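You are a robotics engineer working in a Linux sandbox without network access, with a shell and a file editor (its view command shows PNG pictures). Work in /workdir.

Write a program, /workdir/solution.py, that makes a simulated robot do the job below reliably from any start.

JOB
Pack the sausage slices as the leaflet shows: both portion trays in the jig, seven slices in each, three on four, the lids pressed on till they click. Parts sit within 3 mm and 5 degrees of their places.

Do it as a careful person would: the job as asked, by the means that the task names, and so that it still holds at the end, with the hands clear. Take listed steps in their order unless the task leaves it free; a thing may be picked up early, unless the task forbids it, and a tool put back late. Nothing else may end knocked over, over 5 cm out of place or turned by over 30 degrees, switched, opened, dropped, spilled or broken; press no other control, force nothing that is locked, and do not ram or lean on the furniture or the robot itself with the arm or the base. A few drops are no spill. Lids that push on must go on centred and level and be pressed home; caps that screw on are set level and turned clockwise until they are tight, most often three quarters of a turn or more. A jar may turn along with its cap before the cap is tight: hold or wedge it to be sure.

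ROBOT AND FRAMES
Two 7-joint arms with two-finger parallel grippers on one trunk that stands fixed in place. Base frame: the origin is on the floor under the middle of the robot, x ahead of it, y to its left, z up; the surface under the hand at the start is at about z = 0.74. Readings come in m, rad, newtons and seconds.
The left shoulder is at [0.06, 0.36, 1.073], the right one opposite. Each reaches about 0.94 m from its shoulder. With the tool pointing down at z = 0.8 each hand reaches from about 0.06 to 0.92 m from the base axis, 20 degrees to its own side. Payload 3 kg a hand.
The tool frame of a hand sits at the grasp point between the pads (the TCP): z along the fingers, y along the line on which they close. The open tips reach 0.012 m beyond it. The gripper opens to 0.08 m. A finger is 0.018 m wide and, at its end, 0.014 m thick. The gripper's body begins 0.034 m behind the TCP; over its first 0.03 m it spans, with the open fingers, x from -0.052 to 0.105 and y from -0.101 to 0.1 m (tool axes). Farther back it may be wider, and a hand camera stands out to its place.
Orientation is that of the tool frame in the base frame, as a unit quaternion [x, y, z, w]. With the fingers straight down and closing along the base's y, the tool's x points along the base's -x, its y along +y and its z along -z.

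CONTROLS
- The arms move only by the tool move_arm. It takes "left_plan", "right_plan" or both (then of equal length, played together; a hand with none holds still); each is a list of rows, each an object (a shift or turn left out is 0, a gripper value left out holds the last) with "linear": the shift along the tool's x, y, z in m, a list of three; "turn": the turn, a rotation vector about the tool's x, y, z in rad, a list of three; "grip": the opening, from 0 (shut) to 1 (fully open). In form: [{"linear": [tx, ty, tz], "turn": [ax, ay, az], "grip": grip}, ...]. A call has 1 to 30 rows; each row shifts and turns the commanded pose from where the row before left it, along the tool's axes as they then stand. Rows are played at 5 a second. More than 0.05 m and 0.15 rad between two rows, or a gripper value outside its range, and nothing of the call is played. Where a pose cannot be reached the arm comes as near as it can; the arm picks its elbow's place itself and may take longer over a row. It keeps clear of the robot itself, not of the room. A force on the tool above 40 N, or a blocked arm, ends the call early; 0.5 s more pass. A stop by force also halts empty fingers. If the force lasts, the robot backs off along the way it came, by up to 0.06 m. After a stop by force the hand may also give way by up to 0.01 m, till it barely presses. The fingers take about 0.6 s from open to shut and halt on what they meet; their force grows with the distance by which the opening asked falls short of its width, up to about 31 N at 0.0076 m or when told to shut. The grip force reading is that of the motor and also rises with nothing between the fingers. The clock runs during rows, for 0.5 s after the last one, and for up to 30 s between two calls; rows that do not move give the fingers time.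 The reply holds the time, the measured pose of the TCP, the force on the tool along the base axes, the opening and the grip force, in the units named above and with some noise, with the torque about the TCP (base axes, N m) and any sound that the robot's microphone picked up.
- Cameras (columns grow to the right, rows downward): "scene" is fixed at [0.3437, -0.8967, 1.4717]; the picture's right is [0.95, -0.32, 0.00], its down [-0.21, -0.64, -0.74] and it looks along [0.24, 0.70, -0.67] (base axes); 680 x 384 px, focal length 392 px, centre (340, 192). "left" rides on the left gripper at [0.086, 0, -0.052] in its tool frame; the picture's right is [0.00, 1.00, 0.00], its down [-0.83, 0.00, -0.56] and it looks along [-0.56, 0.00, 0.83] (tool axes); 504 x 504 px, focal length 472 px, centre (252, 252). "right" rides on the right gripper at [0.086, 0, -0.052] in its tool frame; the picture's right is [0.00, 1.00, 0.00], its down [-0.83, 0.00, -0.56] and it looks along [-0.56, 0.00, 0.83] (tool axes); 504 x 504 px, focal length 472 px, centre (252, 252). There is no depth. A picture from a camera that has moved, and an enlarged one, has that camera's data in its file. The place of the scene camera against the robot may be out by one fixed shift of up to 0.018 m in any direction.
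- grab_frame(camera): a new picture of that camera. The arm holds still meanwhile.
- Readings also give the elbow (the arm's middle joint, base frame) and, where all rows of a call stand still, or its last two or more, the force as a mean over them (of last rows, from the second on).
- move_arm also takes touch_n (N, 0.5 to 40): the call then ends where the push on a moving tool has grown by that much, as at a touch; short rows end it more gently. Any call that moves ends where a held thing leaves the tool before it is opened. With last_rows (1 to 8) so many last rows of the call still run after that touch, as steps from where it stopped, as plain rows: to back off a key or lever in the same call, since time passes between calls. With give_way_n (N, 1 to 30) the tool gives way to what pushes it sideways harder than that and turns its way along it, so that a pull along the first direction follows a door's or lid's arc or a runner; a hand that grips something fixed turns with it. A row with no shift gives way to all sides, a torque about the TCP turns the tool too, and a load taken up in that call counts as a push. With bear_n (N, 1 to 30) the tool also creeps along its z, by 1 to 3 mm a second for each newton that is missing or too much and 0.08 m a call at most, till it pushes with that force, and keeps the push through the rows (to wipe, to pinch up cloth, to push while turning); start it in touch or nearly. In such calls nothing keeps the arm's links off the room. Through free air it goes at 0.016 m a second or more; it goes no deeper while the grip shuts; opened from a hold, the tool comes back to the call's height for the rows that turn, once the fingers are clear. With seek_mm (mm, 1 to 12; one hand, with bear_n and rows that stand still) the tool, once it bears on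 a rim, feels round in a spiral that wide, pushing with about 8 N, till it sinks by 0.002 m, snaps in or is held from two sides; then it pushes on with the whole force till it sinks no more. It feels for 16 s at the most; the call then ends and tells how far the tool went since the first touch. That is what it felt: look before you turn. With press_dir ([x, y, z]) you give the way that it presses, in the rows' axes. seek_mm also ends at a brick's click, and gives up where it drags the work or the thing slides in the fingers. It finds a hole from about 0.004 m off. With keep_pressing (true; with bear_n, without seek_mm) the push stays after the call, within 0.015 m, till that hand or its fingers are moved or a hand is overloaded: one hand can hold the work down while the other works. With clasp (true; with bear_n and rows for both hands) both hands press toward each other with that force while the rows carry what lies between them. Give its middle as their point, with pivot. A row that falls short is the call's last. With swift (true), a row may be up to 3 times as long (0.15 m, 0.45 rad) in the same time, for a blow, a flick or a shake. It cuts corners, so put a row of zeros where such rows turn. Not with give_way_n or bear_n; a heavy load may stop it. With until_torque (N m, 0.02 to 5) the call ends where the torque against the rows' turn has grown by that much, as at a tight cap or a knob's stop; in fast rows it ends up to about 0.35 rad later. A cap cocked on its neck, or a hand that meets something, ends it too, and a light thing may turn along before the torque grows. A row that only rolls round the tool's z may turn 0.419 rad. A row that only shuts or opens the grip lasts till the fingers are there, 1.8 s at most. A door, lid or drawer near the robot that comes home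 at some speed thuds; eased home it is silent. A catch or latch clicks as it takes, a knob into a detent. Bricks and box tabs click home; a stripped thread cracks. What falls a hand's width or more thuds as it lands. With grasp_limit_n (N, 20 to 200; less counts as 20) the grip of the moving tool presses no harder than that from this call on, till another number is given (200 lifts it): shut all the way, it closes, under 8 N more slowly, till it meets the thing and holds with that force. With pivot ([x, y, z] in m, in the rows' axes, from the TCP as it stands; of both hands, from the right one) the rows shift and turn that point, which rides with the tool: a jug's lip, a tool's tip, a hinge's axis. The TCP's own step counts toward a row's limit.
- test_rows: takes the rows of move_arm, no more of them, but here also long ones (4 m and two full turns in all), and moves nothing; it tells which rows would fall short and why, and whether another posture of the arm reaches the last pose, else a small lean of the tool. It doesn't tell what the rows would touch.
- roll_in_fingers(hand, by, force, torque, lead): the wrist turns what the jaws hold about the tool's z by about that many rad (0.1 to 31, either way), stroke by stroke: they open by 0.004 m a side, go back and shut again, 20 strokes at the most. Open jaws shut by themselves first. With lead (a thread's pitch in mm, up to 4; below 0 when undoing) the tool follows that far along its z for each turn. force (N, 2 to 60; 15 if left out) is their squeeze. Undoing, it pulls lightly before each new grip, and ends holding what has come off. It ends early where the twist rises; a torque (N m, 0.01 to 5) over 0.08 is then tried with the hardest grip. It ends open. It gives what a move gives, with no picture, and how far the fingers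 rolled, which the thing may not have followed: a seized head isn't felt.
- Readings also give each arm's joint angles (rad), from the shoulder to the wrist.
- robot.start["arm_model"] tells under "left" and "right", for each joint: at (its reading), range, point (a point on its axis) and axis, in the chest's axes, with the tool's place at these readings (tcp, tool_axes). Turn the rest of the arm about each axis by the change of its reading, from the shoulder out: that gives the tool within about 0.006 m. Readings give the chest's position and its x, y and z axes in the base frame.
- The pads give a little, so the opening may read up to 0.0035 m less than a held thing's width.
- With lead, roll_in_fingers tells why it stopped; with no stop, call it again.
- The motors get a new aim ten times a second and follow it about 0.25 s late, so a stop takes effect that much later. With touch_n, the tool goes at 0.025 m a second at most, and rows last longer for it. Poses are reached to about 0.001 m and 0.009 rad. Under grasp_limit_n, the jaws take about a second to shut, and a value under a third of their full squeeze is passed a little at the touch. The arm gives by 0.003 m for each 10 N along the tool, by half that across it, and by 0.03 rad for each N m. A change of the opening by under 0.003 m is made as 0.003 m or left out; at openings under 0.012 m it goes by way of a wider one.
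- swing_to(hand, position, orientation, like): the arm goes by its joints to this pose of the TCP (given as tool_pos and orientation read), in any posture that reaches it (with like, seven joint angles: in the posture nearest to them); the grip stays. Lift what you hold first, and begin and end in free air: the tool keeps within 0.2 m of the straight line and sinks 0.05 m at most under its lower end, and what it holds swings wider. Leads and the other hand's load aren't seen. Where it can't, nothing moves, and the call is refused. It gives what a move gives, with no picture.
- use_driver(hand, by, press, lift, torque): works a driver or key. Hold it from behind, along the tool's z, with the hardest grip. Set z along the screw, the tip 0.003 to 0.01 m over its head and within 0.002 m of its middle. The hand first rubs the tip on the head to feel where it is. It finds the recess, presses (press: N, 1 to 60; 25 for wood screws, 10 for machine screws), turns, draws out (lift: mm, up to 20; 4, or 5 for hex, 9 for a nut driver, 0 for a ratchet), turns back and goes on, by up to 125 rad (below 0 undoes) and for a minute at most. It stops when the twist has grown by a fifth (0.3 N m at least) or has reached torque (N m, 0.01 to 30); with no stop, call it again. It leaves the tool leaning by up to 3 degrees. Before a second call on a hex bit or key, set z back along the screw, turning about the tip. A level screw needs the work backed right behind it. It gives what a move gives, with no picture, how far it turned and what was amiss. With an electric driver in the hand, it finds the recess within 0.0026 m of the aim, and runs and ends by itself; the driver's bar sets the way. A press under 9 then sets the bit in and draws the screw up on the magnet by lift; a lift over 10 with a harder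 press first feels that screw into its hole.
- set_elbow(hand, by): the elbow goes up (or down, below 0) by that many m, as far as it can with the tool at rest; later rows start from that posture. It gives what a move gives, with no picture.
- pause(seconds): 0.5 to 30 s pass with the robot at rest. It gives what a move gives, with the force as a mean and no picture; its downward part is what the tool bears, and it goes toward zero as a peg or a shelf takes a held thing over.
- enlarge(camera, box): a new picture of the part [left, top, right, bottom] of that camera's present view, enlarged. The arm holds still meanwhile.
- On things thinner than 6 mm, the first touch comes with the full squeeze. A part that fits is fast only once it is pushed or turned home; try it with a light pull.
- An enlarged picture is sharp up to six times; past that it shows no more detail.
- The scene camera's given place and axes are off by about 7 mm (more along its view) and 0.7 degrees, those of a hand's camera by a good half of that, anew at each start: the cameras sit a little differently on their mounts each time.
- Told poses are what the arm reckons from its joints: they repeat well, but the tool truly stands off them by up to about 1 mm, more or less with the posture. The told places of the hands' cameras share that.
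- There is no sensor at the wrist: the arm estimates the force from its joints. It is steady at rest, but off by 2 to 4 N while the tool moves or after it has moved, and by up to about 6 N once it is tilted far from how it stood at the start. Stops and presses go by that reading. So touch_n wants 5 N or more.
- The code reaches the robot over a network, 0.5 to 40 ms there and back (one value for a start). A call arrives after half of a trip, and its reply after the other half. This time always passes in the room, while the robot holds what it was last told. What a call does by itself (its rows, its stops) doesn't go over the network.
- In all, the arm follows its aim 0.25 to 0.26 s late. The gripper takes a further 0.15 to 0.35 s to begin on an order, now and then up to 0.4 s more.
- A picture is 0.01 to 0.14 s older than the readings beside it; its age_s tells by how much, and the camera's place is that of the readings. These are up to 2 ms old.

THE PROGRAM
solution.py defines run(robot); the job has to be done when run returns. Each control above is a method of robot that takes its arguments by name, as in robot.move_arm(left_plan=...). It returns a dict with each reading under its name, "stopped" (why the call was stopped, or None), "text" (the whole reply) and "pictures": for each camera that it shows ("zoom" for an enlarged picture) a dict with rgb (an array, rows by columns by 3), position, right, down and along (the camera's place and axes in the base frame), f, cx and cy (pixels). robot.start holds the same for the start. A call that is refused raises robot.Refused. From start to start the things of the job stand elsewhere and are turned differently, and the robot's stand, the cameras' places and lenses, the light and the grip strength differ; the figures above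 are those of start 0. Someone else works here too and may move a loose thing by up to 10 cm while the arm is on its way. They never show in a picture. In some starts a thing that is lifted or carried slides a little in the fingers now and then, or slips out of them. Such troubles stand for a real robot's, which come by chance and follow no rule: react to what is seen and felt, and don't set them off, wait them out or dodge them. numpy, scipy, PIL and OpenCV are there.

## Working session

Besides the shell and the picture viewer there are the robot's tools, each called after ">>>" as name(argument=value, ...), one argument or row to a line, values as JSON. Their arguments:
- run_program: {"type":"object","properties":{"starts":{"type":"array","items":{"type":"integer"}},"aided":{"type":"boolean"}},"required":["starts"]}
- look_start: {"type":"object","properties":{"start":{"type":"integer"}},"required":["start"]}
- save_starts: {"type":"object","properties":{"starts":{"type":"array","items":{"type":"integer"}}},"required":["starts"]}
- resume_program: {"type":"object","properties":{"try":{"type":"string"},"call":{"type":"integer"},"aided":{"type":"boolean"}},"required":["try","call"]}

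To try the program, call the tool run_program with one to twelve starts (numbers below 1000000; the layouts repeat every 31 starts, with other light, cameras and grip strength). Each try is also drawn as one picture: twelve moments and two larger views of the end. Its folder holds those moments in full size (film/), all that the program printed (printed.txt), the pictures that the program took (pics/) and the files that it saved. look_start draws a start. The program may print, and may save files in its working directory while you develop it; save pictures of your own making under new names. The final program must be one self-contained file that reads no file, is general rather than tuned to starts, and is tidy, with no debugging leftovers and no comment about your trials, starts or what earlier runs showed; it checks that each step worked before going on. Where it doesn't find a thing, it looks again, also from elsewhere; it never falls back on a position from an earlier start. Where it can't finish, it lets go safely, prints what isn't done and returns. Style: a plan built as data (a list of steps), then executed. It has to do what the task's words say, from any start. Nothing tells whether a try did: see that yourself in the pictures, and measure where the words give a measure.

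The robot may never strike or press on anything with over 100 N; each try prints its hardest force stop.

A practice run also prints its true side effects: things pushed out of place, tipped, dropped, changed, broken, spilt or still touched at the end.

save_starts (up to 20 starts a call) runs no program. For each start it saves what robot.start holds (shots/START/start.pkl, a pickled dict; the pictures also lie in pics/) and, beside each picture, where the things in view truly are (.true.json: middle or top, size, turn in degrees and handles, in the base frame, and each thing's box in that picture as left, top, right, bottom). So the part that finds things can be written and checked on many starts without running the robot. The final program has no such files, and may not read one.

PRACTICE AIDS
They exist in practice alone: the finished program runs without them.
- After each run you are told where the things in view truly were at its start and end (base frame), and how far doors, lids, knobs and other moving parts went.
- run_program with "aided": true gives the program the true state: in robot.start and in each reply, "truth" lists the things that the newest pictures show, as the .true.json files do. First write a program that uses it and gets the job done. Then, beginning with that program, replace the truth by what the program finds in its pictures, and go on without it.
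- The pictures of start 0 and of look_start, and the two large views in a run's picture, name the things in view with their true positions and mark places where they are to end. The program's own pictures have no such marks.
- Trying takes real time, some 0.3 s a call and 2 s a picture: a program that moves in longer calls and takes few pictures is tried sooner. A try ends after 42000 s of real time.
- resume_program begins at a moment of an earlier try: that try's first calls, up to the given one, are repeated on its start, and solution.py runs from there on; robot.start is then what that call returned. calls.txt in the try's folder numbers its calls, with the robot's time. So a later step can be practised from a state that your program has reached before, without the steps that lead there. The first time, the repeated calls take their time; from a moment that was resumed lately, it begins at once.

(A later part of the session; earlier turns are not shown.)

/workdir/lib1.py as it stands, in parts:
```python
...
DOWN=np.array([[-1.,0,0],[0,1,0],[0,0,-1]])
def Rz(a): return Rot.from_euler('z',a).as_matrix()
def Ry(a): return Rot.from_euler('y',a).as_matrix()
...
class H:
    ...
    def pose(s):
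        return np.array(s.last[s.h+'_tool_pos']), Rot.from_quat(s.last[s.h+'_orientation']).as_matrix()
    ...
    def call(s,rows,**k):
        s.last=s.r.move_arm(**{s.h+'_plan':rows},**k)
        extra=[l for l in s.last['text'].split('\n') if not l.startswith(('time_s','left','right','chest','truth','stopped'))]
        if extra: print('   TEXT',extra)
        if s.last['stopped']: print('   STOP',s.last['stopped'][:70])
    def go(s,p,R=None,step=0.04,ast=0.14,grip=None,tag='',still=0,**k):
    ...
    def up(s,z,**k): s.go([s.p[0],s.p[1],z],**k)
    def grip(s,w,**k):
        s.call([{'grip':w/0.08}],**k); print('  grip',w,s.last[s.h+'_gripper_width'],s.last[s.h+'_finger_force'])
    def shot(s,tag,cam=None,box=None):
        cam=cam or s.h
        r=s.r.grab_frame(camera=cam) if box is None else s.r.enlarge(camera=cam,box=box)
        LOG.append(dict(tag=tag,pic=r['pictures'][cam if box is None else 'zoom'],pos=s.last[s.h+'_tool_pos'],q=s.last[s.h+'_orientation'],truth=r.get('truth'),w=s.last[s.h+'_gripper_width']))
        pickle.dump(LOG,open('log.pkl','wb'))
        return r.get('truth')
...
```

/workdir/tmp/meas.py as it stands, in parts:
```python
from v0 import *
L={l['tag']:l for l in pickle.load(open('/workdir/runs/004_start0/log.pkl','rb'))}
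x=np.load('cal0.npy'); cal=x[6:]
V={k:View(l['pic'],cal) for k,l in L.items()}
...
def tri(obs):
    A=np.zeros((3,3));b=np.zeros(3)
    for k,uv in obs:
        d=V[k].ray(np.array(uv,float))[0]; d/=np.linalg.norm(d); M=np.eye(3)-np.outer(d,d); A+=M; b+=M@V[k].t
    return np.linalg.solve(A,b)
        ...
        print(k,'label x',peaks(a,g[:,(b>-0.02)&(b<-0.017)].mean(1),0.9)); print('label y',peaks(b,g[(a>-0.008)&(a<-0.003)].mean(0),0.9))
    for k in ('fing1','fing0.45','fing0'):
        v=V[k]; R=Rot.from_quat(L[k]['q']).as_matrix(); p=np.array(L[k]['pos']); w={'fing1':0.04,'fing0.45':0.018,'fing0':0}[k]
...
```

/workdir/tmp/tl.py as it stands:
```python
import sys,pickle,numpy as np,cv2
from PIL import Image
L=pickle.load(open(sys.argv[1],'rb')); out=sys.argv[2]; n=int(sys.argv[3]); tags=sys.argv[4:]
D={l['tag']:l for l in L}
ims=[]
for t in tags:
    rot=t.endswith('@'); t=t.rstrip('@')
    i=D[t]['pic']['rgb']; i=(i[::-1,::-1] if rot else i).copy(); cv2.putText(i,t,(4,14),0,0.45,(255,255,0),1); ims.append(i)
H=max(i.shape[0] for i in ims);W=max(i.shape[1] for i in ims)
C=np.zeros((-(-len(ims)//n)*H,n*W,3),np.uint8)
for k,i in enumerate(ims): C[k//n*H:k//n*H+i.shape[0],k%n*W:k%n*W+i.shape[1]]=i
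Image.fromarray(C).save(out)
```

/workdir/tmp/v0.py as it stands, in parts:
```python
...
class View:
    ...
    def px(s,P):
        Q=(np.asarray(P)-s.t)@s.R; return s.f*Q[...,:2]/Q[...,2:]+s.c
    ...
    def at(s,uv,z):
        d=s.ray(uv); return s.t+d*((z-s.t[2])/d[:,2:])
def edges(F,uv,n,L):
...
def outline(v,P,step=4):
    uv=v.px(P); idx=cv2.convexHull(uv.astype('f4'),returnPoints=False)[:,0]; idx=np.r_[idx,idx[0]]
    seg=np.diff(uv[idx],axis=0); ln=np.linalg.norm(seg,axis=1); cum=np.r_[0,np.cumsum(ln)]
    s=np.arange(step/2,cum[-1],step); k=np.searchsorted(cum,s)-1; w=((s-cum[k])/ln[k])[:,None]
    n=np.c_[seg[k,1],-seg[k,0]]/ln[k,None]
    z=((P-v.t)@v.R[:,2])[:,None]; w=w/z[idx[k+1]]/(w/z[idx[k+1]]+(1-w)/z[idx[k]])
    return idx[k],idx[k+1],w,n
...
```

```bash
cd /workdir; head -75 runs/006_start0/printed.txt | grep -v "n tray" | cut -c1-130; python3 tmp/tl.py runs/006_start0/log.pkl tmp/a.png 3 leafz@ leafzz@ held1 pushed1 put3 all
```

```text
0.0031 18.6
   STOP stopped in row 11 (right hand): the force on the tool changed by as mu
seat [ 0.5819 -0.2112  0.7695] err [ 0.8 -0.5  4.5] [ 0. -4.  0.] F [-2.3, 0.4, 2.9] w 0.0031
  grip 0.02 0.0201 0.1
pick [ 0.7775 -0.51    0.7583] err [0.5 0.  0.3] [-2. -0.  1.] F [-0.7, 0.6, 0.5] w 0.0461
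  grip 0.033 0.0325 2.4
carry [ 0.615  -0.1557  0.8099] err [-0.1 -0.5 -0.1] [0. 0. 3.] F [-1.8, 0.4, -0.2] w 0.0325
2.4
       slice [-0.1 -0.8 -3. ] 90.0 0 [0.795, 0.806]
put [ 0.615  -0.1552  0.7665] err [-0.1  0.   0. ] [-0. -3.  3.] F [-0.8, 0.4, 0.5] w 0.0326
  grip 0.037 0.0366 0.0
       slice [31.9  0.2 13. ] 90.0 15 [0.747, 0.766]
pushdown [ 0.5762 -0.1556  0.7656] err [ 0.1 -0.4  0.1] [ 1. -4.  3.] F [-3.1, -0.5, 0.7] w 0.0
   STOP stopped in row 8 (right hand): the force on the tool changed by as muc
push [ 0.5994 -0.1553  0.7656] err [-8.2 -0.1  0.1] [ 1. -4.  3.] F [-1.4, -0.5, 1.5] w 0.0
       slice [53.9  0.2 11. ] 87.0 9 [0.747, 0.763]
pick [ 0.7812 -0.4493  0.7583] err [ 0.2 -0.3  0.3] [ 2. -2.  6.] F [-1.4, 0.1, 0.7] w 0.0459
  grip 0.032 0.0325 2.8
carry [ 0.5471 -0.1554  0.81  ] err [ 0.  -0.2  0. ] [0. 0. 3.] F [-1.8, -0.5, 0.0] w 0.0325
2.2
       slice [-0.1  0.2 -3. ] -90.0 0 [0.796, 0.806]
put [ 0.5472 -0.1557  0.766 ] err [ 0.1 -0.5 -0.5] [0. 3. 3.] F [-1.8, 0.2, 2.6] w 0.0325
  grip 0.037 0.0374 0.0
       slice [-32.1   0.2  13. ] -90.0 15 [0.747, 0.766]
       slice [53.9  0.2 11. ] 87.0 9 [0.747, 0.763]
pushdown [ 0.5857 -0.1553  0.7657] err [-0.4 -0.1  0.2] [-4. -1.  1.] F [-0.9, 0.7, 1.7] w 0.0
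push [ 0.5544 -0.1556  0.7651] err [-0.2 -0.4 -0.4] [-4. -1.  0.] F [-1.1, 0.3, 0.5] w 0.0
       slice [-58.1   0.2   9. ] -88.0 0 [0.748, 0.758]
       slice [51.9  0.2 11. ] 87.0 9 [0.747, 0.763]
pick [ 0.7758 -0.3877  0.7608] err [ 0.8  0.3 -0.2] [ 2. -0.  1.] F [-1.7, 1.1, 0.8] w 0.0457
  grip 0.032 0.0338 0.1
carry [ 0.6001 -0.155   0.8094] err [-0.3  0.2 -0.6] [-4. -1.  0.] F [-0.5, 0.1, 0.8] w 0.0338
0.0
   STOP stopped in row 5 (right hand): the force on the tool changed by as muc
put [ 0.6016 -0.1557  0.7743] err [ 1.2 -0.5  2.8] [-4. -7. -3.] F [-1.7, 0.4, 2.7] w 0.0309
  grip 0.037 0.0369 0.1
       slice [-58.1   0.2   9. ] -88.0 0 [0.748, 0.758]
       slice [51.9  1.2 11. ] 88.0 9 [0.747, 0.763]
pick [ 0.7779 -0.3266  0.7579] err [ 0.9  0.4 -0.1] [0. 0. 1.] F [-2.1, 0.7, 1.3] w 0.0459
  grip 0.031 0.0321 3.4
carry [ 0.5614 -0.1554  0.8097] err [-0.4 -0.2 -0.3] [-0. -3.  7.] F [-0.7, 0.1, 0.5] w 0.0321
3.7
       slice [-0.8 -0.8 -3. ] -90.0 0 [0.796, 0.806]
put [ 0.562  -0.1553  0.7706] err [ 0.2 -0.1 -0.9] [0. 0. 6.] F [-2.0, 0.4, 2.0] w 0.0321
  grip 0.037 0.0371 0.1
       slice [-19.1  -0.8   9. ] -90.0 0 [0.748, 0.758]
       slice [-60.1   0.2   9. ] -88.0 0 [0.748, 0.758]
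       slice [51.9  1.2 11. ] 88.0 9 [0.747, 0.763]
pick [ 0.7677 -0.2658  0.759 ] err [0.7 0.2 0. ] [ 0. -4.  1.] F [-2.1, 0.6, 0.5] w 0.0461
  grip 0.031 0.0321 3.4
carry [ 0.6204 -0.1555  0.8098] err [ 0.7 -0.3 -0.2] [-0. -3.  0.] F [-1.2, 0.3, 0.2] w 0.0321
3.8
       slice [ 0.3 -0.8 -4. ] 90.0 0 [0.795, 0.805]
put [ 0.6205 -0.155   0.7735] err [0.8 0.2 0. ] [-0. -3.  0.] F [-0.6, 0.7, 2.0] w 0.0321
  grip 0.037 0.0372 0.0
pick [ 0.7634 -0.2048  0.7592] err [0.4 0.2 0.2] [4. 0. 3.] F [0.0, 0.7, -0.3] w 0.0462
  grip 0.03 0.0318 4.8
carry [ 0.5432 -0.1555  0.8102] err [ 0.7 -0.3  0.2] [-6. -3.  3.] F [-1.0, 0.7, 0.5] w 0.0318
5.3
       slice [ 0.5  0.2 -4. ] -90.0 0 [0.795, 0.806]
put [ 0.5431 -0.1551  0.7737] err [0.6 0.1 0.2] [-4. -1.  0.] F [-0.8, 0.9, 1.9] w 0.0318
  grip 0.037 0.0367 0.0
pick [ 0.7642 -0.144   0.7591] err [0.2 0.  0.1] [-4.  2.  3.] F [-0.6, -0.4, 2.1] w 0.0457
  grip 0.03 0.0316 5.5
carry [ 0.5816 -0.1553  0.8104] err [ 0.5 -0.1  0.4] [ 4. -1.  0.] F [-1.2, 0.1, -0.3] w 0.0316
5.5
       slice [-0.1  0.2 -3. ] 90.0 0 [0.795, 0.806]
```

View /workdir/tmp/a.png

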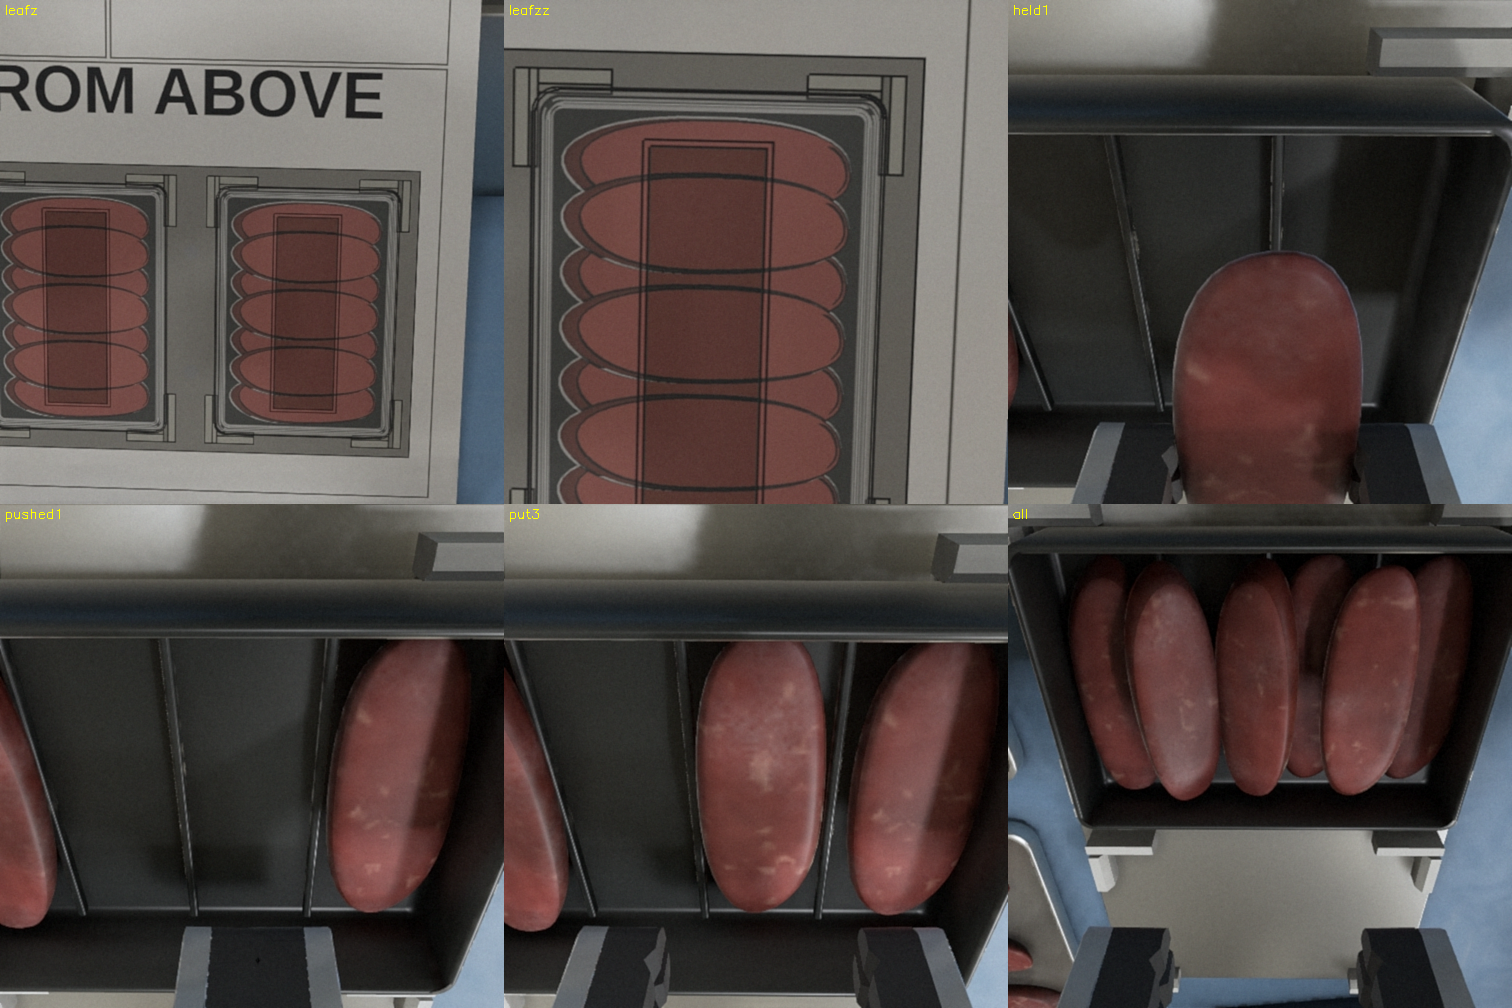

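```bash
cd /workdir; cat lib1.py > solution.py; cat >> solution.py <<'E'
def lids(truth,P):
    for t in truth:
        if 'lid' in t['name'] and t['centre'][1]<0.1 or 'tray' in t['name'] and abs(t['centre'][1]-P[1])<0.02: print('     ',t['name'],np.round((np.array(t['centre'])-P)*1000,1),t['yaw'],t['tilt'],t['foot_top_z'])
def run(robot):
    l=H(robot,'left'); r=H(robot,'right')
    l.go([0.45,0.55,1.05],Rz(-1.57)@DOWN); l.go([0.3,0.6,1.05],Rz(-3)@DOWN); l.shot('away')
    r.go([0.68,-0.42,0.84],DOWN); print(len(r.shot('s','scene'))); r.shot('sz','scene',box=[380,180,500,290])
    r.go([0.6,-0.3,0.9],DOWN)
    T=np.array([0.496,-0.341,0]); a=np.radians(12); P=np.array([0.5811,-0.1552,0.744])
    g=T+Rz(a)@[0,-0.0555,0]
    r.go(g+[0,0,0.83],Rz(a)@DOWN,grip=0.03)
    r.up(0.766,step=0.02,still=1); r.call([{'grip':0}],grasp_limit_n=20)
    r.up(0.80,step=0.02)
    r.go([P[0],P[1]-0.0555,0.80],DOWN,still=1)
    r.up(0.785); r.up(0.765,step=0.002,touch_n=6,tag='seat'); r.grip(0.02); r.up(0.83)
    R9=Rz(np.pi/2)@DOWN
    r.go([P[0],P[1],0.83],R9,grip=0.032)
    for tip in (0.772,0.764,0.7555):
        for sg in (1,-1):
            r.go([P[0]+sg*0.032,P[1],r.p[2]]); r.up(tip+0.012)
            r.go([P[0]+sg*0.056,P[1],tip+0.012],step=0.001,touch_n=6,tag=f'wall {tip}'); print((r.pose()[0][0]-P[0])*1000)
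            r.go([P[0]+sg*0.032,P[1],tip+0.012])
    r.up(0.83); r.go([P[0]+0.019,P[1],0.80],grip=0.001); r.up(0.77); r.go([P[0],P[1],0.77]); r.up(0.755,step=0.001,touch_n=5,tag='rib')
    r.up(0.83)
    r.go([0.54,-0.544,0.83],Rz(np.radians(26))@DOWN,grip=0.062)
    r.up(0.762-0.010+0.012,step=0.02,still=1,tag='lid'); r.grip(0.039); r.call([{}]*2); print(r.last['right_gripper_width'],r.last['right_finger_force']); lids(r.shot('lid_grip'),P); r.up(0.83,step=0.02)
    r.go([P[0],P[1],0.83],DOWN,still=1,tag='carry'); lids(r.shot('lid_held'),P)
    for z in (0.815,0.81,0.806,0.803,0.801,0.799,0.797,0.795,0.793,0.791,0.789,0.787,0.785,0.783,0.781,0.779):
        r.up(z,tag='low',still=2); print(r.last['right_finger_force']); lids(r.last['truth'],P)
        if r.last['right_contact_force'][2]>30 or r.last['stopped']: break
    r.grip(0.06); r.up(0.85); lids(r.shot('lid_on'),P)
    r.go([0.47,-0.155,0.83],Ry(-0.35)@DOWN); r.shot('side')
    r.go([0.68,-0.42,0.84],DOWN)
E
cat > tmp/leaf.py <<'E'
from v0 import *
L={l['tag']:l for l in pickle.load(open('/workdir/runs/006_start0/log.pkl','rb'))}
im=L['leafz']['pic']['rgb'][::-1,::-1]
Image.fromarray(cv2.resize(im[140:480,180:450],None,fx=4,fy=4,interpolation=cv2.INTER_CUBIC)).save('a.png')
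E
cd tmp; python3 leaf.py
```

```text
(no output)
```

>>> run_program(
  starts=[0],
  aided=true,
)

```text
start 0: the program ran to its end; ended at 116 s after 77 calls; force stops 0; side effects: none; picture: runs/007_start0/film.png
truly, at the start (base frame, m): portion tray middle [0.572, 0.163, 0.756], turned -80.0 degrees; frozen sausage slice middle [0.772, 0.336, 0.749], turned -2.0 degrees; frozen sausage slice middle [0.766, 0.275, 0.749], turned 176.0 degrees; frozen sausage slice middle [0.774, 0.214, 0.749], turned 3.0 degrees; frozen sausage slice middle [0.773, 0.153, 0.749], turned -178.0 degrees; frozen sausage slice middle [0.771, 0.092, 0.749], turned 4.0 degrees; frozen sausage slice middle [0.775, 0.031, 0.749], turned 176.0 degrees; frozen sausage slice middle [0.775, -0.03, 0.749], turned -4.0 degrees; portion tray middle [0.496, -0.341, 0.756], turned -78.0 degrees; frozen sausage slice middle [0.764, -0.144, 0.749], turned 6.0 degrees; frozen sausage slice middle [0.763, -0.205, 0.749], turned -174.0 degrees; frozen sausage slice middle [0.767, -0.266, 0.749], turned 2.0 degrees; frozen sausage slice middle [0.777, -0.327, 0.749], turned -178.0 degrees; frozen sausage slice middle [0.775, -0.388, 0.749], turned -1.0 degrees; frozen sausage slice middle [0.781, -0.449, 0.749], turned -177.0 degrees; frozen sausage slice middle [0.777, -0.51, 0.749], turned 5.0 degrees
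truly, at the end (base frame, m): portion tray middle [0.572, 0.163, 0.756], turned -80.0 degrees; portion tray middle [0.582, -0.154, 0.76], turned -90.0 degrees; frozen sausage slice middle [0.763, -0.205, 0.749], turned -174.0 degrees; frozen sausage slice middle [0.777, -0.327, 0.749], turned -178.0 degrees; frozen sausage slice middle [0.775, -0.388, 0.749], turned -1.0 degrees; frozen sausage slice middle [0.781, -0.449, 0.749], turned -177.0 degrees; frozen sausage slice middle [0.777, -0.51, 0.749], turned 5.0 degrees; tray lid middle [0.564, 0.38, 0.751], turned -98.0 degrees; tray lid middle [0.582, -0.154, 0.781], turned -90.0 degrees; slice sheet middle [0.772, -0.327, 0.746], turned -88.0 degrees; freezer lid middle [0.022, 0.868, 0.888], turned to -0.0 degrees (shut 0.0, open 85.0)
truly, parts that move: freezer lid turns from 0 (shut) to 85 (open) degrees: -0 at the start, -0 to -0 on the way, -0 at the end
 ] -90.0 0 [0.777, 0.799]
low [ 0.5804 -0.1551  0.7992] err [-0.7  0.1  0.2] [4. 0. 4.] F [-1.6, 0.2, 2.1] w 0.0435
15.7
      portion tray [-1.1  0.2 16. ] -90.0 0 [0.744, 0.776]
      tray lid [-1.1  1.2 42. ] -90.0 0 [0.775, 0.797]
low [ 0.5803 -0.155   0.797 ] err [-0.8  0.2  0. ] [4. 0. 4.] F [-1.5, 0.0, 1.9] w 0.0435
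15.8
      portion tray [-1.1  1.2 16. ] -90.0 0 [0.744, 0.776]
      tray lid [-1.1  1.2 40. ] -90.0 0 [0.772, 0.795]
low [ 0.5806 -0.155   0.7957] err [-0.5  0.2  0.7] [2. 0. 4.] F [-1.5, 0.5, 2.1] w 0.0435
16.3
      portion tray [-1.1  1.2 16. ] -90.0 0 [0.744, 0.776]
      tray lid [-0.1  1.2 38. ] -90.0 0 [0.771, 0.794]
low [ 0.5809 -0.1549  0.7956] err [-0.2  0.3  2.6] [2. 2. 4.] F [-1.0, 0.4, 5.5] w 0.0435
15.7
      portion tray [-1.1  1.2 16. ] -90.0 0 [0.744, 0.776]
      tray lid [-0.1  1.2 38. ] -90.0 0 [0.771, 0.793]
low [ 0.5811 -0.1548  0.7955] err [0.  0.4 4.5] [2. 0. 4.] F [-2.9, -0.4, 10.2] w 0.0435
15.8
      portion tray [-0.1  1.2 16. ] -90.0 0 [0.744, 0.776]
      tray lid [-0.1  1.2 38. ] -90.0 0 [0.771, 0.793]
low [ 0.5813 -0.1546  0.7953] err [0.2 0.6 6.3] [2. 0. 4.] F [-4.7, -1.3, 14.7] w 0.0435
15.8
      portion tray [-0.1  1.2 16. ] -90.0 0 [0.744, 0.776]
      tray lid [-0.1  1.2 38. ] -90.0 0 [0.771, 0.793]
   TEXT ['heard: snap']
low [ 0.5809 -0.1548  0.7943] err [-0.2  0.4  7.3] [ 2. -2.  4.] F [-6.6, -2.5, 16.3] w 0.0435
16.1
      portion tray [-0.1  1.2 16. ] -90.0 0 [0.744, 0.776]
      tray lid [-0.1  1.2 37. ] -90.0 0 [0.77, 0.792]
low [ 0.5812 -0.1547  0.7941] err [0.1 0.5 9.1] [ 4. -4.  2.] F [-7.9, -3.0, 20.3] w 0.0435
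16.4
      portion tray [-0.1  1.2 16. ] -90.0 0 [0.744, 0.776]
      tray lid [-0.1  1.2 37. ] -90.0 0 [0.77, 0.792]
low [ 0.5817 -0.1548  0.793 ] err [ 0.6  0.4 10. ] [ 4. -6.  2.] F [-5.7, -3.4, 21.7] w 0.0435
16.5
      portion tray [-0.1  1.2 16. ] -90.0 0 [0.744, 0.776]
      tray lid [-0.1  1.2 37. ] -90.0 0 [0.77, 0.792]
low [ 0.582  -0.1546  0.7923] err [ 0.9  0.6 11.3] [ 4. -6.  2.] F [-6.6, -2.2, 25.6] w 0.0435
16.7
      portion tray [-0.1  1.2 16. ] -90.0 0 [0.744, 0.776]
      tray lid [-0.1  1.2 37. ] -90.0 0 [0.77, 0.792]
low [ 0.5822 -0.1546  0.7915] err [ 1.1  0.6 12.5] [ 2. -6.  2.] F [-6.7, -2.5, 28.0] w 0.0439
17.3
      portion tray [ 0.9  1.2 16. ] -90.0 0 [0.744, 0.776]
      tray lid [ 0.9  1.2 37. ] -90.0 0 [0.77, 0.792]
  grip 0.06 0.0597 0.1
      portion tray [ 0.9  1.2 16. ] -90.0 0 [0.744, 0.776]
      tray lid [ 0.9  1.2 37. ] -90.0 0 [0.77, 0.792]
```

View /workdir/tmp/a.png

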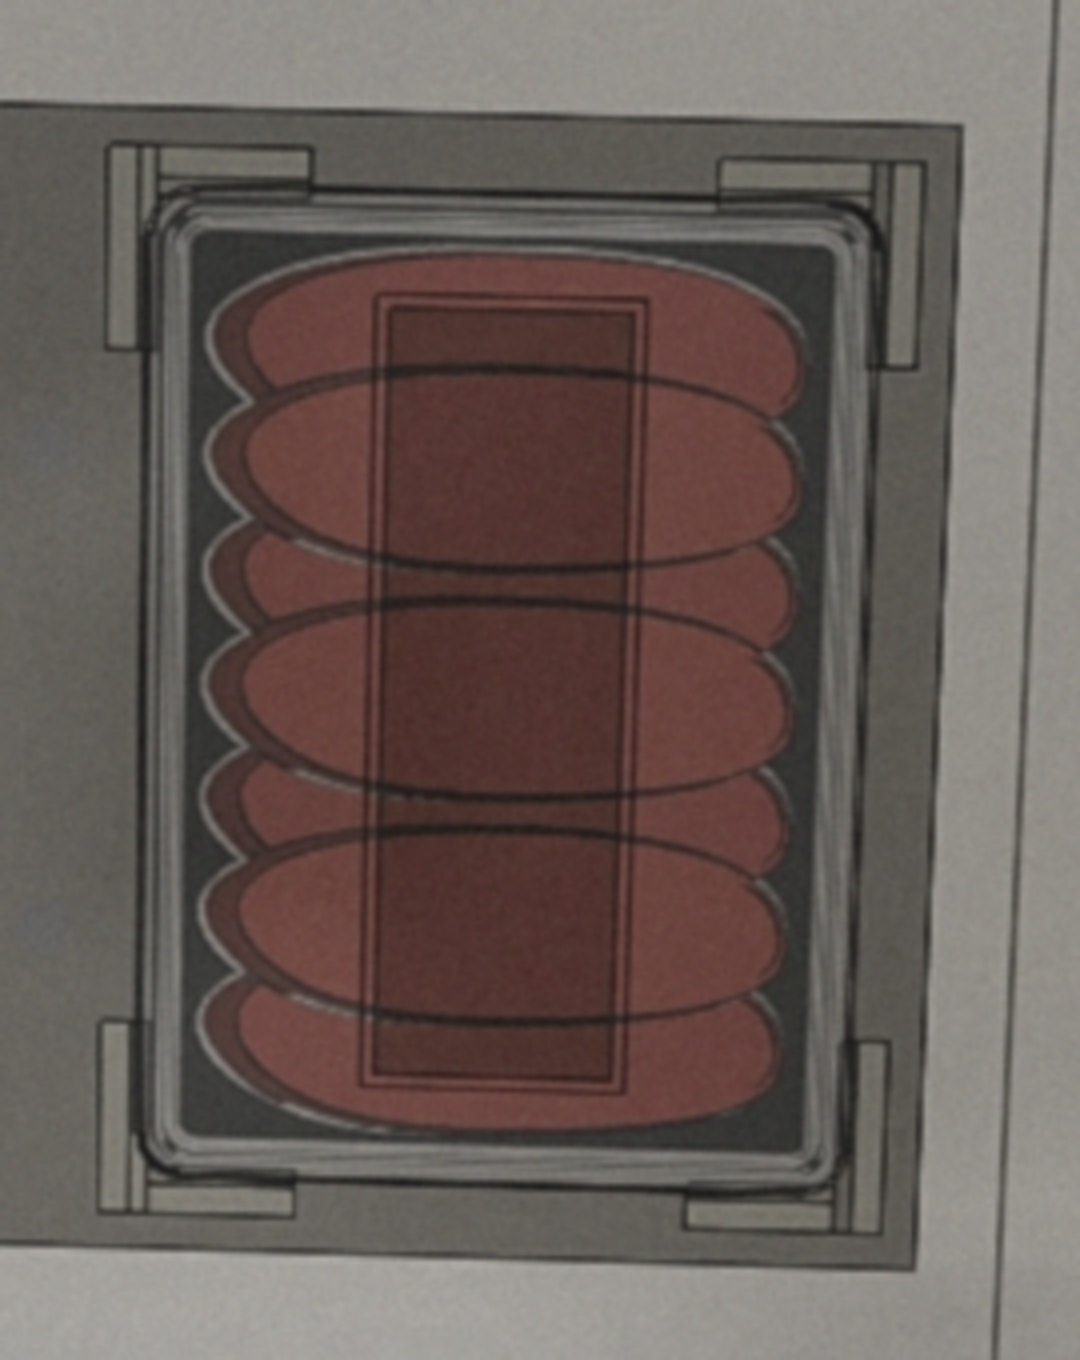

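```bash
cd /workdir; head -60 runs/007_start0/printed.txt | grep -v "STOP\|portion" | cut -c1-130; python3 tmp/tl.py runs/007_start0/log.pkl tmp/a.png 3 sz lid_held side; python3 - <<'E'
import pickle
L=pickle.load(open('/workdir/runs/007_start0/log.pkl','rb'))
for t in L[1]['truth']:
    if 'sausage' not in t['name']: print(t)
E
```

```text
14
seat [ 0.5815 -0.2109  0.7699] err [ 0.4 -0.2  4.9] [ 0. -2. -4.] F [-1.6, -0.4, 1.5] w 0.0031
  grip 0.02 0.0201 0.1
wall 0.772 [ 0.637  -0.1549  0.7841] err [-0.1  0.3  0.1] [ 0.  3. -3.] F [-3.3, 1.4, 0.7] w 0.0316
55.90000000000006
wall 0.772 [ 0.5252 -0.1546  0.7846] err [0.1 0.6 0.6] [ 1. -1. -3.] F [2.1, 1.1, 0.4] w 0.0315
-55.89999999999995
wall 0.764 [ 0.6319 -0.1549  0.776 ] err [-5.2  0.3  0. ] [ 0.  3. -3.] F [-3.9, 0.6, 0.3] w 0.0316
50.80000000000007
wall 0.764 [ 0.5303 -0.1551  0.7765] err [5.2 0.1 0.5] [ 0.  0. -3.] F [1.1, 0.3, 1.5] w 0.0316
-50.799999999999955
wall 0.7555 [ 0.6291 -0.1545  0.7679] err [-8.   0.7  0.4] [ 0.  0. -3.] F [-4.9, -0.7, 3.8] w 0.0318
48.00000000000004
wall 0.7555 [ 0.533  -0.1549  0.7684] err [7.9 0.3 0.9] [ 0.  3. -3.] F [0.0, 1.4, 0.2] w 0.0316
-48.09999999999992
rib [ 0.5811 -0.155   0.7644] err [0.  0.2 9.4] [-0. -3. -3.] F [-2.0, 0.9, 1.2] w 0.0
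lid [ 0.5395 -0.544   0.7641] err [-0.5  0.   0.1] [-2.  1.  0.] F [-2.6, 0.1, 2.3] w 0.0622
  grip 0.039 0.0403 6.2
0.0398 4.8
      tray lid [ -41.1 -387.8    7. ] -64.0 0 [0.74, 0.762]
carry [ 0.58   -0.155   0.8299] err [-1.1  0.2 -0.1] [4. 0. 6.] F [-1.7, 1.0, 1.3] w 0.0398
      tray lid [-1.1  1.2 73. ] -90.0 0 [0.805, 0.828]
low [ 0.5803 -0.155   0.8153] err [-0.8  0.2  0.3] [4. 0. 4.] F [-2.1, 1.2, 1.1] w 0.0428
14.3
      tray lid [-1.1  1.2 58. ] -90.0 0 [0.791, 0.813]
low [ 0.5803 -0.1549  0.8099] err [-0.8  0.3 -0.1] [4. 0. 4.] F [-1.7, -0.3, 1.0] w 0.0435
16.0
      tray lid [-1.1  1.2 53. ] -90.0 0 [0.785, 0.808]
low [ 0.5804 -0.1552  0.8057] err [-0.7  0.  -0.3] [4. 0. 4.] F [-2.7, 0.4, 2.3] w 0.0435
16.5
      tray lid [-1.1  1.2 49. ] -90.0 0 [0.781, 0.804]
low [ 0.5804 -0.1547  0.8033] err [-0.7  0.5  0.3] [4. 0. 4.] F [-1.0, 0.5, 1.3] w 0.0435
15.6
      tray lid [-1.1  1.2 46. ] -90.0 0 [0.779, 0.801]
low [ 0.5806 -0.1551  0.8013] err [-0.5  0.1  0.3] [4. 0. 4.] F [-1.5, -0.3, 2.0] w 0.0435
15.7
      tray lid [-1.1  1.2 44. ] -90.0 0 [0.777, 0.799]
low [ 0.5804 -0.1551  0.7992] err [-0.7  0.1  0.2] [4. 0. 4.] F [-1.6, 0.2, 2.1] w 0.0435
15.7
      tray lid [-1.1  1.2 42. ] -90.0 0 [0.775, 0.797]
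low [ 0.5803 -0.155   0.797 ] err [-0.8  0.2  0. ] [4. 0. 4.] F [-1.5, 0.0, 1.9] w 0.0435
15.8
      tray lid [-1.1  1.2 40. ] -90.0 0 [0.772, 0.795]
low [ 0.5806 -0.155   0.7957] err [-0.5  0.2  0.7] [2. 0. 4.] F [-1.5, 0.5, 2.1] w 0.0435
{'name': 'portion tray', 'centre': [0.572, 0.163, 0.756], 'size': [0.114, 0.16, 0.032], 'yaw': -80.0, 'tilt': 0, 'foot_top_z': [0.74, 0.772]}
{'name': 'portion tray', 'centre': [0.496, -0.341, 0.756], 'size': [0.114, 0.16, 0.032], 'yaw': -78.0, 'tilt': 0, 'foot_top_z': [0.74, 0.772]}
{'name': 'tray lid', 'centre': [0.564, 0.38, 0.751], 'size': [0.122, 0.168, 0.022], 'yaw': -98.0, 'tilt': 0, 'foot_top_z': [0.74, 0.762]}
{'name': 'tray lid', 'centre': [0.54, -0.544, 0.751], 'size': [0.122, 0.168, 0.022], 'yaw': -64.0, 'tilt': 0, 'foot_top_z': [0.74, 0.762]}
{'name': 'slice sheet', 'centre': [0.772, -0.327, 0.746], 'size': [0.452, 0.14, 0.012], 'yaw': -88.0, 'tilt': 0, 'foot_top_z': [0.74, 0.752]}
{'name': 'freezer lid', 'centre': [0.022, 0.868, 0.888], 'handles': [[-0.307, 0.868, 0.892]], 'moves': 'turns', 'axis': [0.0, 1.0, 0.0], 'pivot': [0.323, 0.868, 0.872], 'now': -0.0, 'shut_open': [0.0, 85.0]}
```

View /workdir/tmp/a.png

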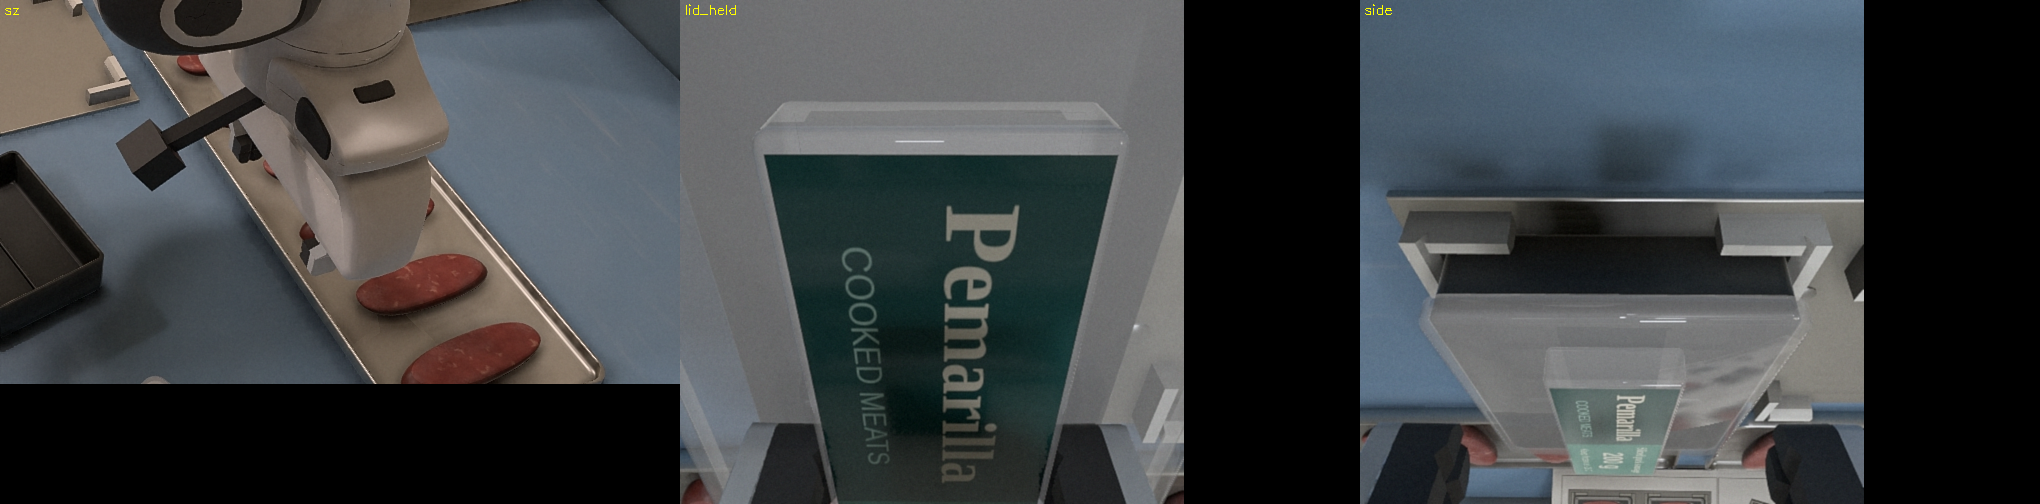

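```bash
cd /workdir/tmp; cat > leaf2.py <<'E'
from v0 import *
import json
ims=[]
for s in range(20):
    d=pickle.load(open(f'../shots/{s}/start.pkl','rb'))
    S=np.array([t['centre'] for t in json.load(open(f'../shots/{s}/pics/000_scene.true.json'))['things']+json.load(open(f'../shots/{s}/pics/000_left.true.json'))['things']+json.load(open(f'../shots/{s}/pics/000_right.true.json'))['things'] if 'saus' in t['name']])
    a=np.arange(1.02,0.66,-0.002); b=np.arange(0.45,-0.6,-0.002); A,B=np.meshgrid(a,b,indexing='ij'); P=np.stack([A,B,0*A+0.742],-1)
    out=np.zeros(A.shape+(3,),'u1')
    for c in ('scene','left','right'):
        v=View(d['pictures'][c]); uv=v.px(P).astype('f4'); im=cv2.remap(v.rgb,uv[...,0],uv[...,1],cv2.INTER_LINEAR)
        m=(im.sum(2)>0)&((uv[...,1]<400)|(abs(uv[...,0]-252)<180)); out[m]=im[m]
    for p in S: cv2.circle(out,(int((0.45-p[1])/0.002),int((1.02-p[0]-0.105)/0.002)),2,(255,255,0),-1)
    cv2.putText(out,str(s),(4,20),0,0.7,(0,255,0),2); ims.append(out)
Image.fromarray(np.vstack([np.hstack(ims[i:i+3]) for i in range(0,18,3)])).save('a.png')
# slope of the leaflet
from meas import V,tri
print('top corner',tri([('leaf',(503-490,503-0))]*1+[('leafb',(503-333,503-0))]))
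print('foot',V['leaf'].at([[503-476,503-383],[503-10,503-365]],0.74))
E
python3 leaf2.py
cat > sl.py <<'E'
from v0 import *
cal=np.load('cal0.npy')[6:]
L={l['tag']:l for l in pickle.load(open('/workdir/runs/004_start0/log.pkl','rb'))}
L5={l['tag']:l for l in pickle.load(open('/workdir/runs/005_start0/log.pkl','rb'))}
S=[(0.777,-0.51,5),(0.781,-0.449,183),(0.775,-0.388,-1)]
V=[View(L[k]['pic'],cal) for k in ('sl_c','fing0.45')]+[View(L5[k]['pic'],cal) for k in ('over0','over1')]
def red(rgb):
    f=cv2.GaussianBlur(rgb.astype('f4'),(0,0),0.8); return (f[...,0]-f[...,1])/(f[...,0]+f[...,1]+40)
F=[red(v.rgb) for v in V]
t=np.linspace(0,2*np.pi,96,endpoint=False)
def body(q):
    a,b,s,e,h=q; c=np.sign(np.cos(t))*abs(np.cos(t))**e; n=np.sign(np.sin(t))*abs(np.sin(t))**e
    return np.r_[np.c_[a*c+s,b*n,0*t+h],np.c_[a*c-s,b*n,0*t-h]]
x=np.r_[0.046,0.017,0.003,1,0.005,np.array([[s[0],s[1],np.radians(s[2])] for s in S]).ravel()]
def W(x,i): p=x[5+3*i:8+3*i]; return body(x[:5])@Rz(p[2]).T+[p[0],p[1],0.749]
for Lw in (10,6,4,3):
    obs=[]
    for vi,(v,f) in enumerate(zip(V,F)):
        for i in range(3):
            if vi==3 and i==0: continue
            P=W(x,i); i0,i1,w,n=outline(v,P); Q=P[i0]*(1-w)+P[i1]*w; uv=v.px(Q); d,g=edges(f,uv,n,Lw); ok=(g>0.04)&(uv[:,1]<415)
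            obs.append((v,i,i0[ok],i1[ok],w[ok],n[ok],(uv+d[:,None]*n)[ok]))
    def res(x): return np.concatenate([((v.px(W(x,i)[i0]*(1-w)+W(x,i)[i1]*w)-u)*n).sum(1) for v,i,i0,i1,w,n,u in obs])
    r=least_squares(res,x,loss='soft_l1',f_scale=0.5,x_scale=1e-3); x=r.x; print(x[:5]*1000,x[5:],np.median(abs(r.fun)),len(r.fun))
E
python3 sl.py
```

```text
top corner [ 0.9991 -0.2144  0.9844]
foot [[ 0.8698 -0.2173  0.74  ]
 [ 0.8875  0.1697  0.74  ]]
[ 46.1471  15.9964   2.7857 854.5116   2.9816] [ 0.7764 -0.5109  0.0726  0.7795 -0.4493  3.1855  0.774  -0.3881 -0.0288] 0.9250834299823034 1013
[ 46.1292  16.0897   2.7652 840.5      2.8226] [ 0.7766 -0.5109  0.0718  0.7796 -0.4493  3.185   0.7742 -0.3881 -0.0274] 0.8676953376852011 1005
[ 46.1237  16.1061   2.6811 834.8812   2.7422] [ 0.7767 -0.5109  0.0721  0.7796 -0.4493  3.1845  0.7744 -0.3881 -0.0253] 0.827485828618576 982
[ 46.1257  16.1381   2.6379 833.6327   2.693 ] [ 0.7767 -0.5109  0.073   0.7796 -0.4493  3.1842  0.7744 -0.3881 -0.0244] 0.7652039084952191 940/workdir/tmp/sl.py:12: RuntimeWarning: divide by zero encountered in power
  a,b,s,e,h=q; c=np.sign(np.cos(t))*abs(np.cos(t))**e; n=np.sign(np.sin(t))*abs(np.sin(t))**e
/workdir/tmp/sl.py:12: RuntimeWarning: invalid value encountered in multiply
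  a,b,s,e,h=q; c=np.sign(np.cos(t))*abs(np.cos(t))**e; n=np.sign(np.sin(t))*abs(np.sin(t))**e
```

View /workdir/tmp/a.png

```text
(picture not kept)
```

```bash
cd /workdir/tmp; cat > sl2.py <<'E'
from v0 import *
cal=np.load('cal0.npy')[6:]
L={l['tag']:l for l in pickle.load(open('/workdir/runs/004_start0/log.pkl','rb'))}
L5={l['tag']:l for l in pickle.load(open('/workdir/runs/005_start0/log.pkl','rb'))}
S=[(0.7768,-0.5108,4.5),(0.780,-0.4493,183),(0.7746,-0.3881,-1)]
V=[View(L['sl_c']['pic'],cal),View(L5['over1']['pic'],cal)]
t=np.linspace(0,2*np.pi,97)
ims=[]
for v in V:
    v.rgb=np.clip(v.rgb*1.4,0,255).astype('u1'); im=None
    for x,y,a in S:
        for sg,col in ((1,(255,255,0)),(-1,(0,255,255))):
            P=np.c_[0.0455*np.cos(t)+sg*0.003,0.017*np.sin(t),0*t+sg*0.005]@Rz(np.radians(a)).T+[x,y,0.749]
            if im is None: im=cv2.resize(v.rgb,None,fx=3,fy=3,interpolation=cv2.INTER_CUBIC)
            for u in (v.px(P[::2])+0.5)*3: cv2.circle(im,tuple(int(k) for k in u),1,col,-1)
    ims.append(im)
Image.fromarray(np.vstack([ims[0][420:980],ims[1][330:1150]])).save('a.png')
E
python3 sl2.py
```

```text
(no output)
```

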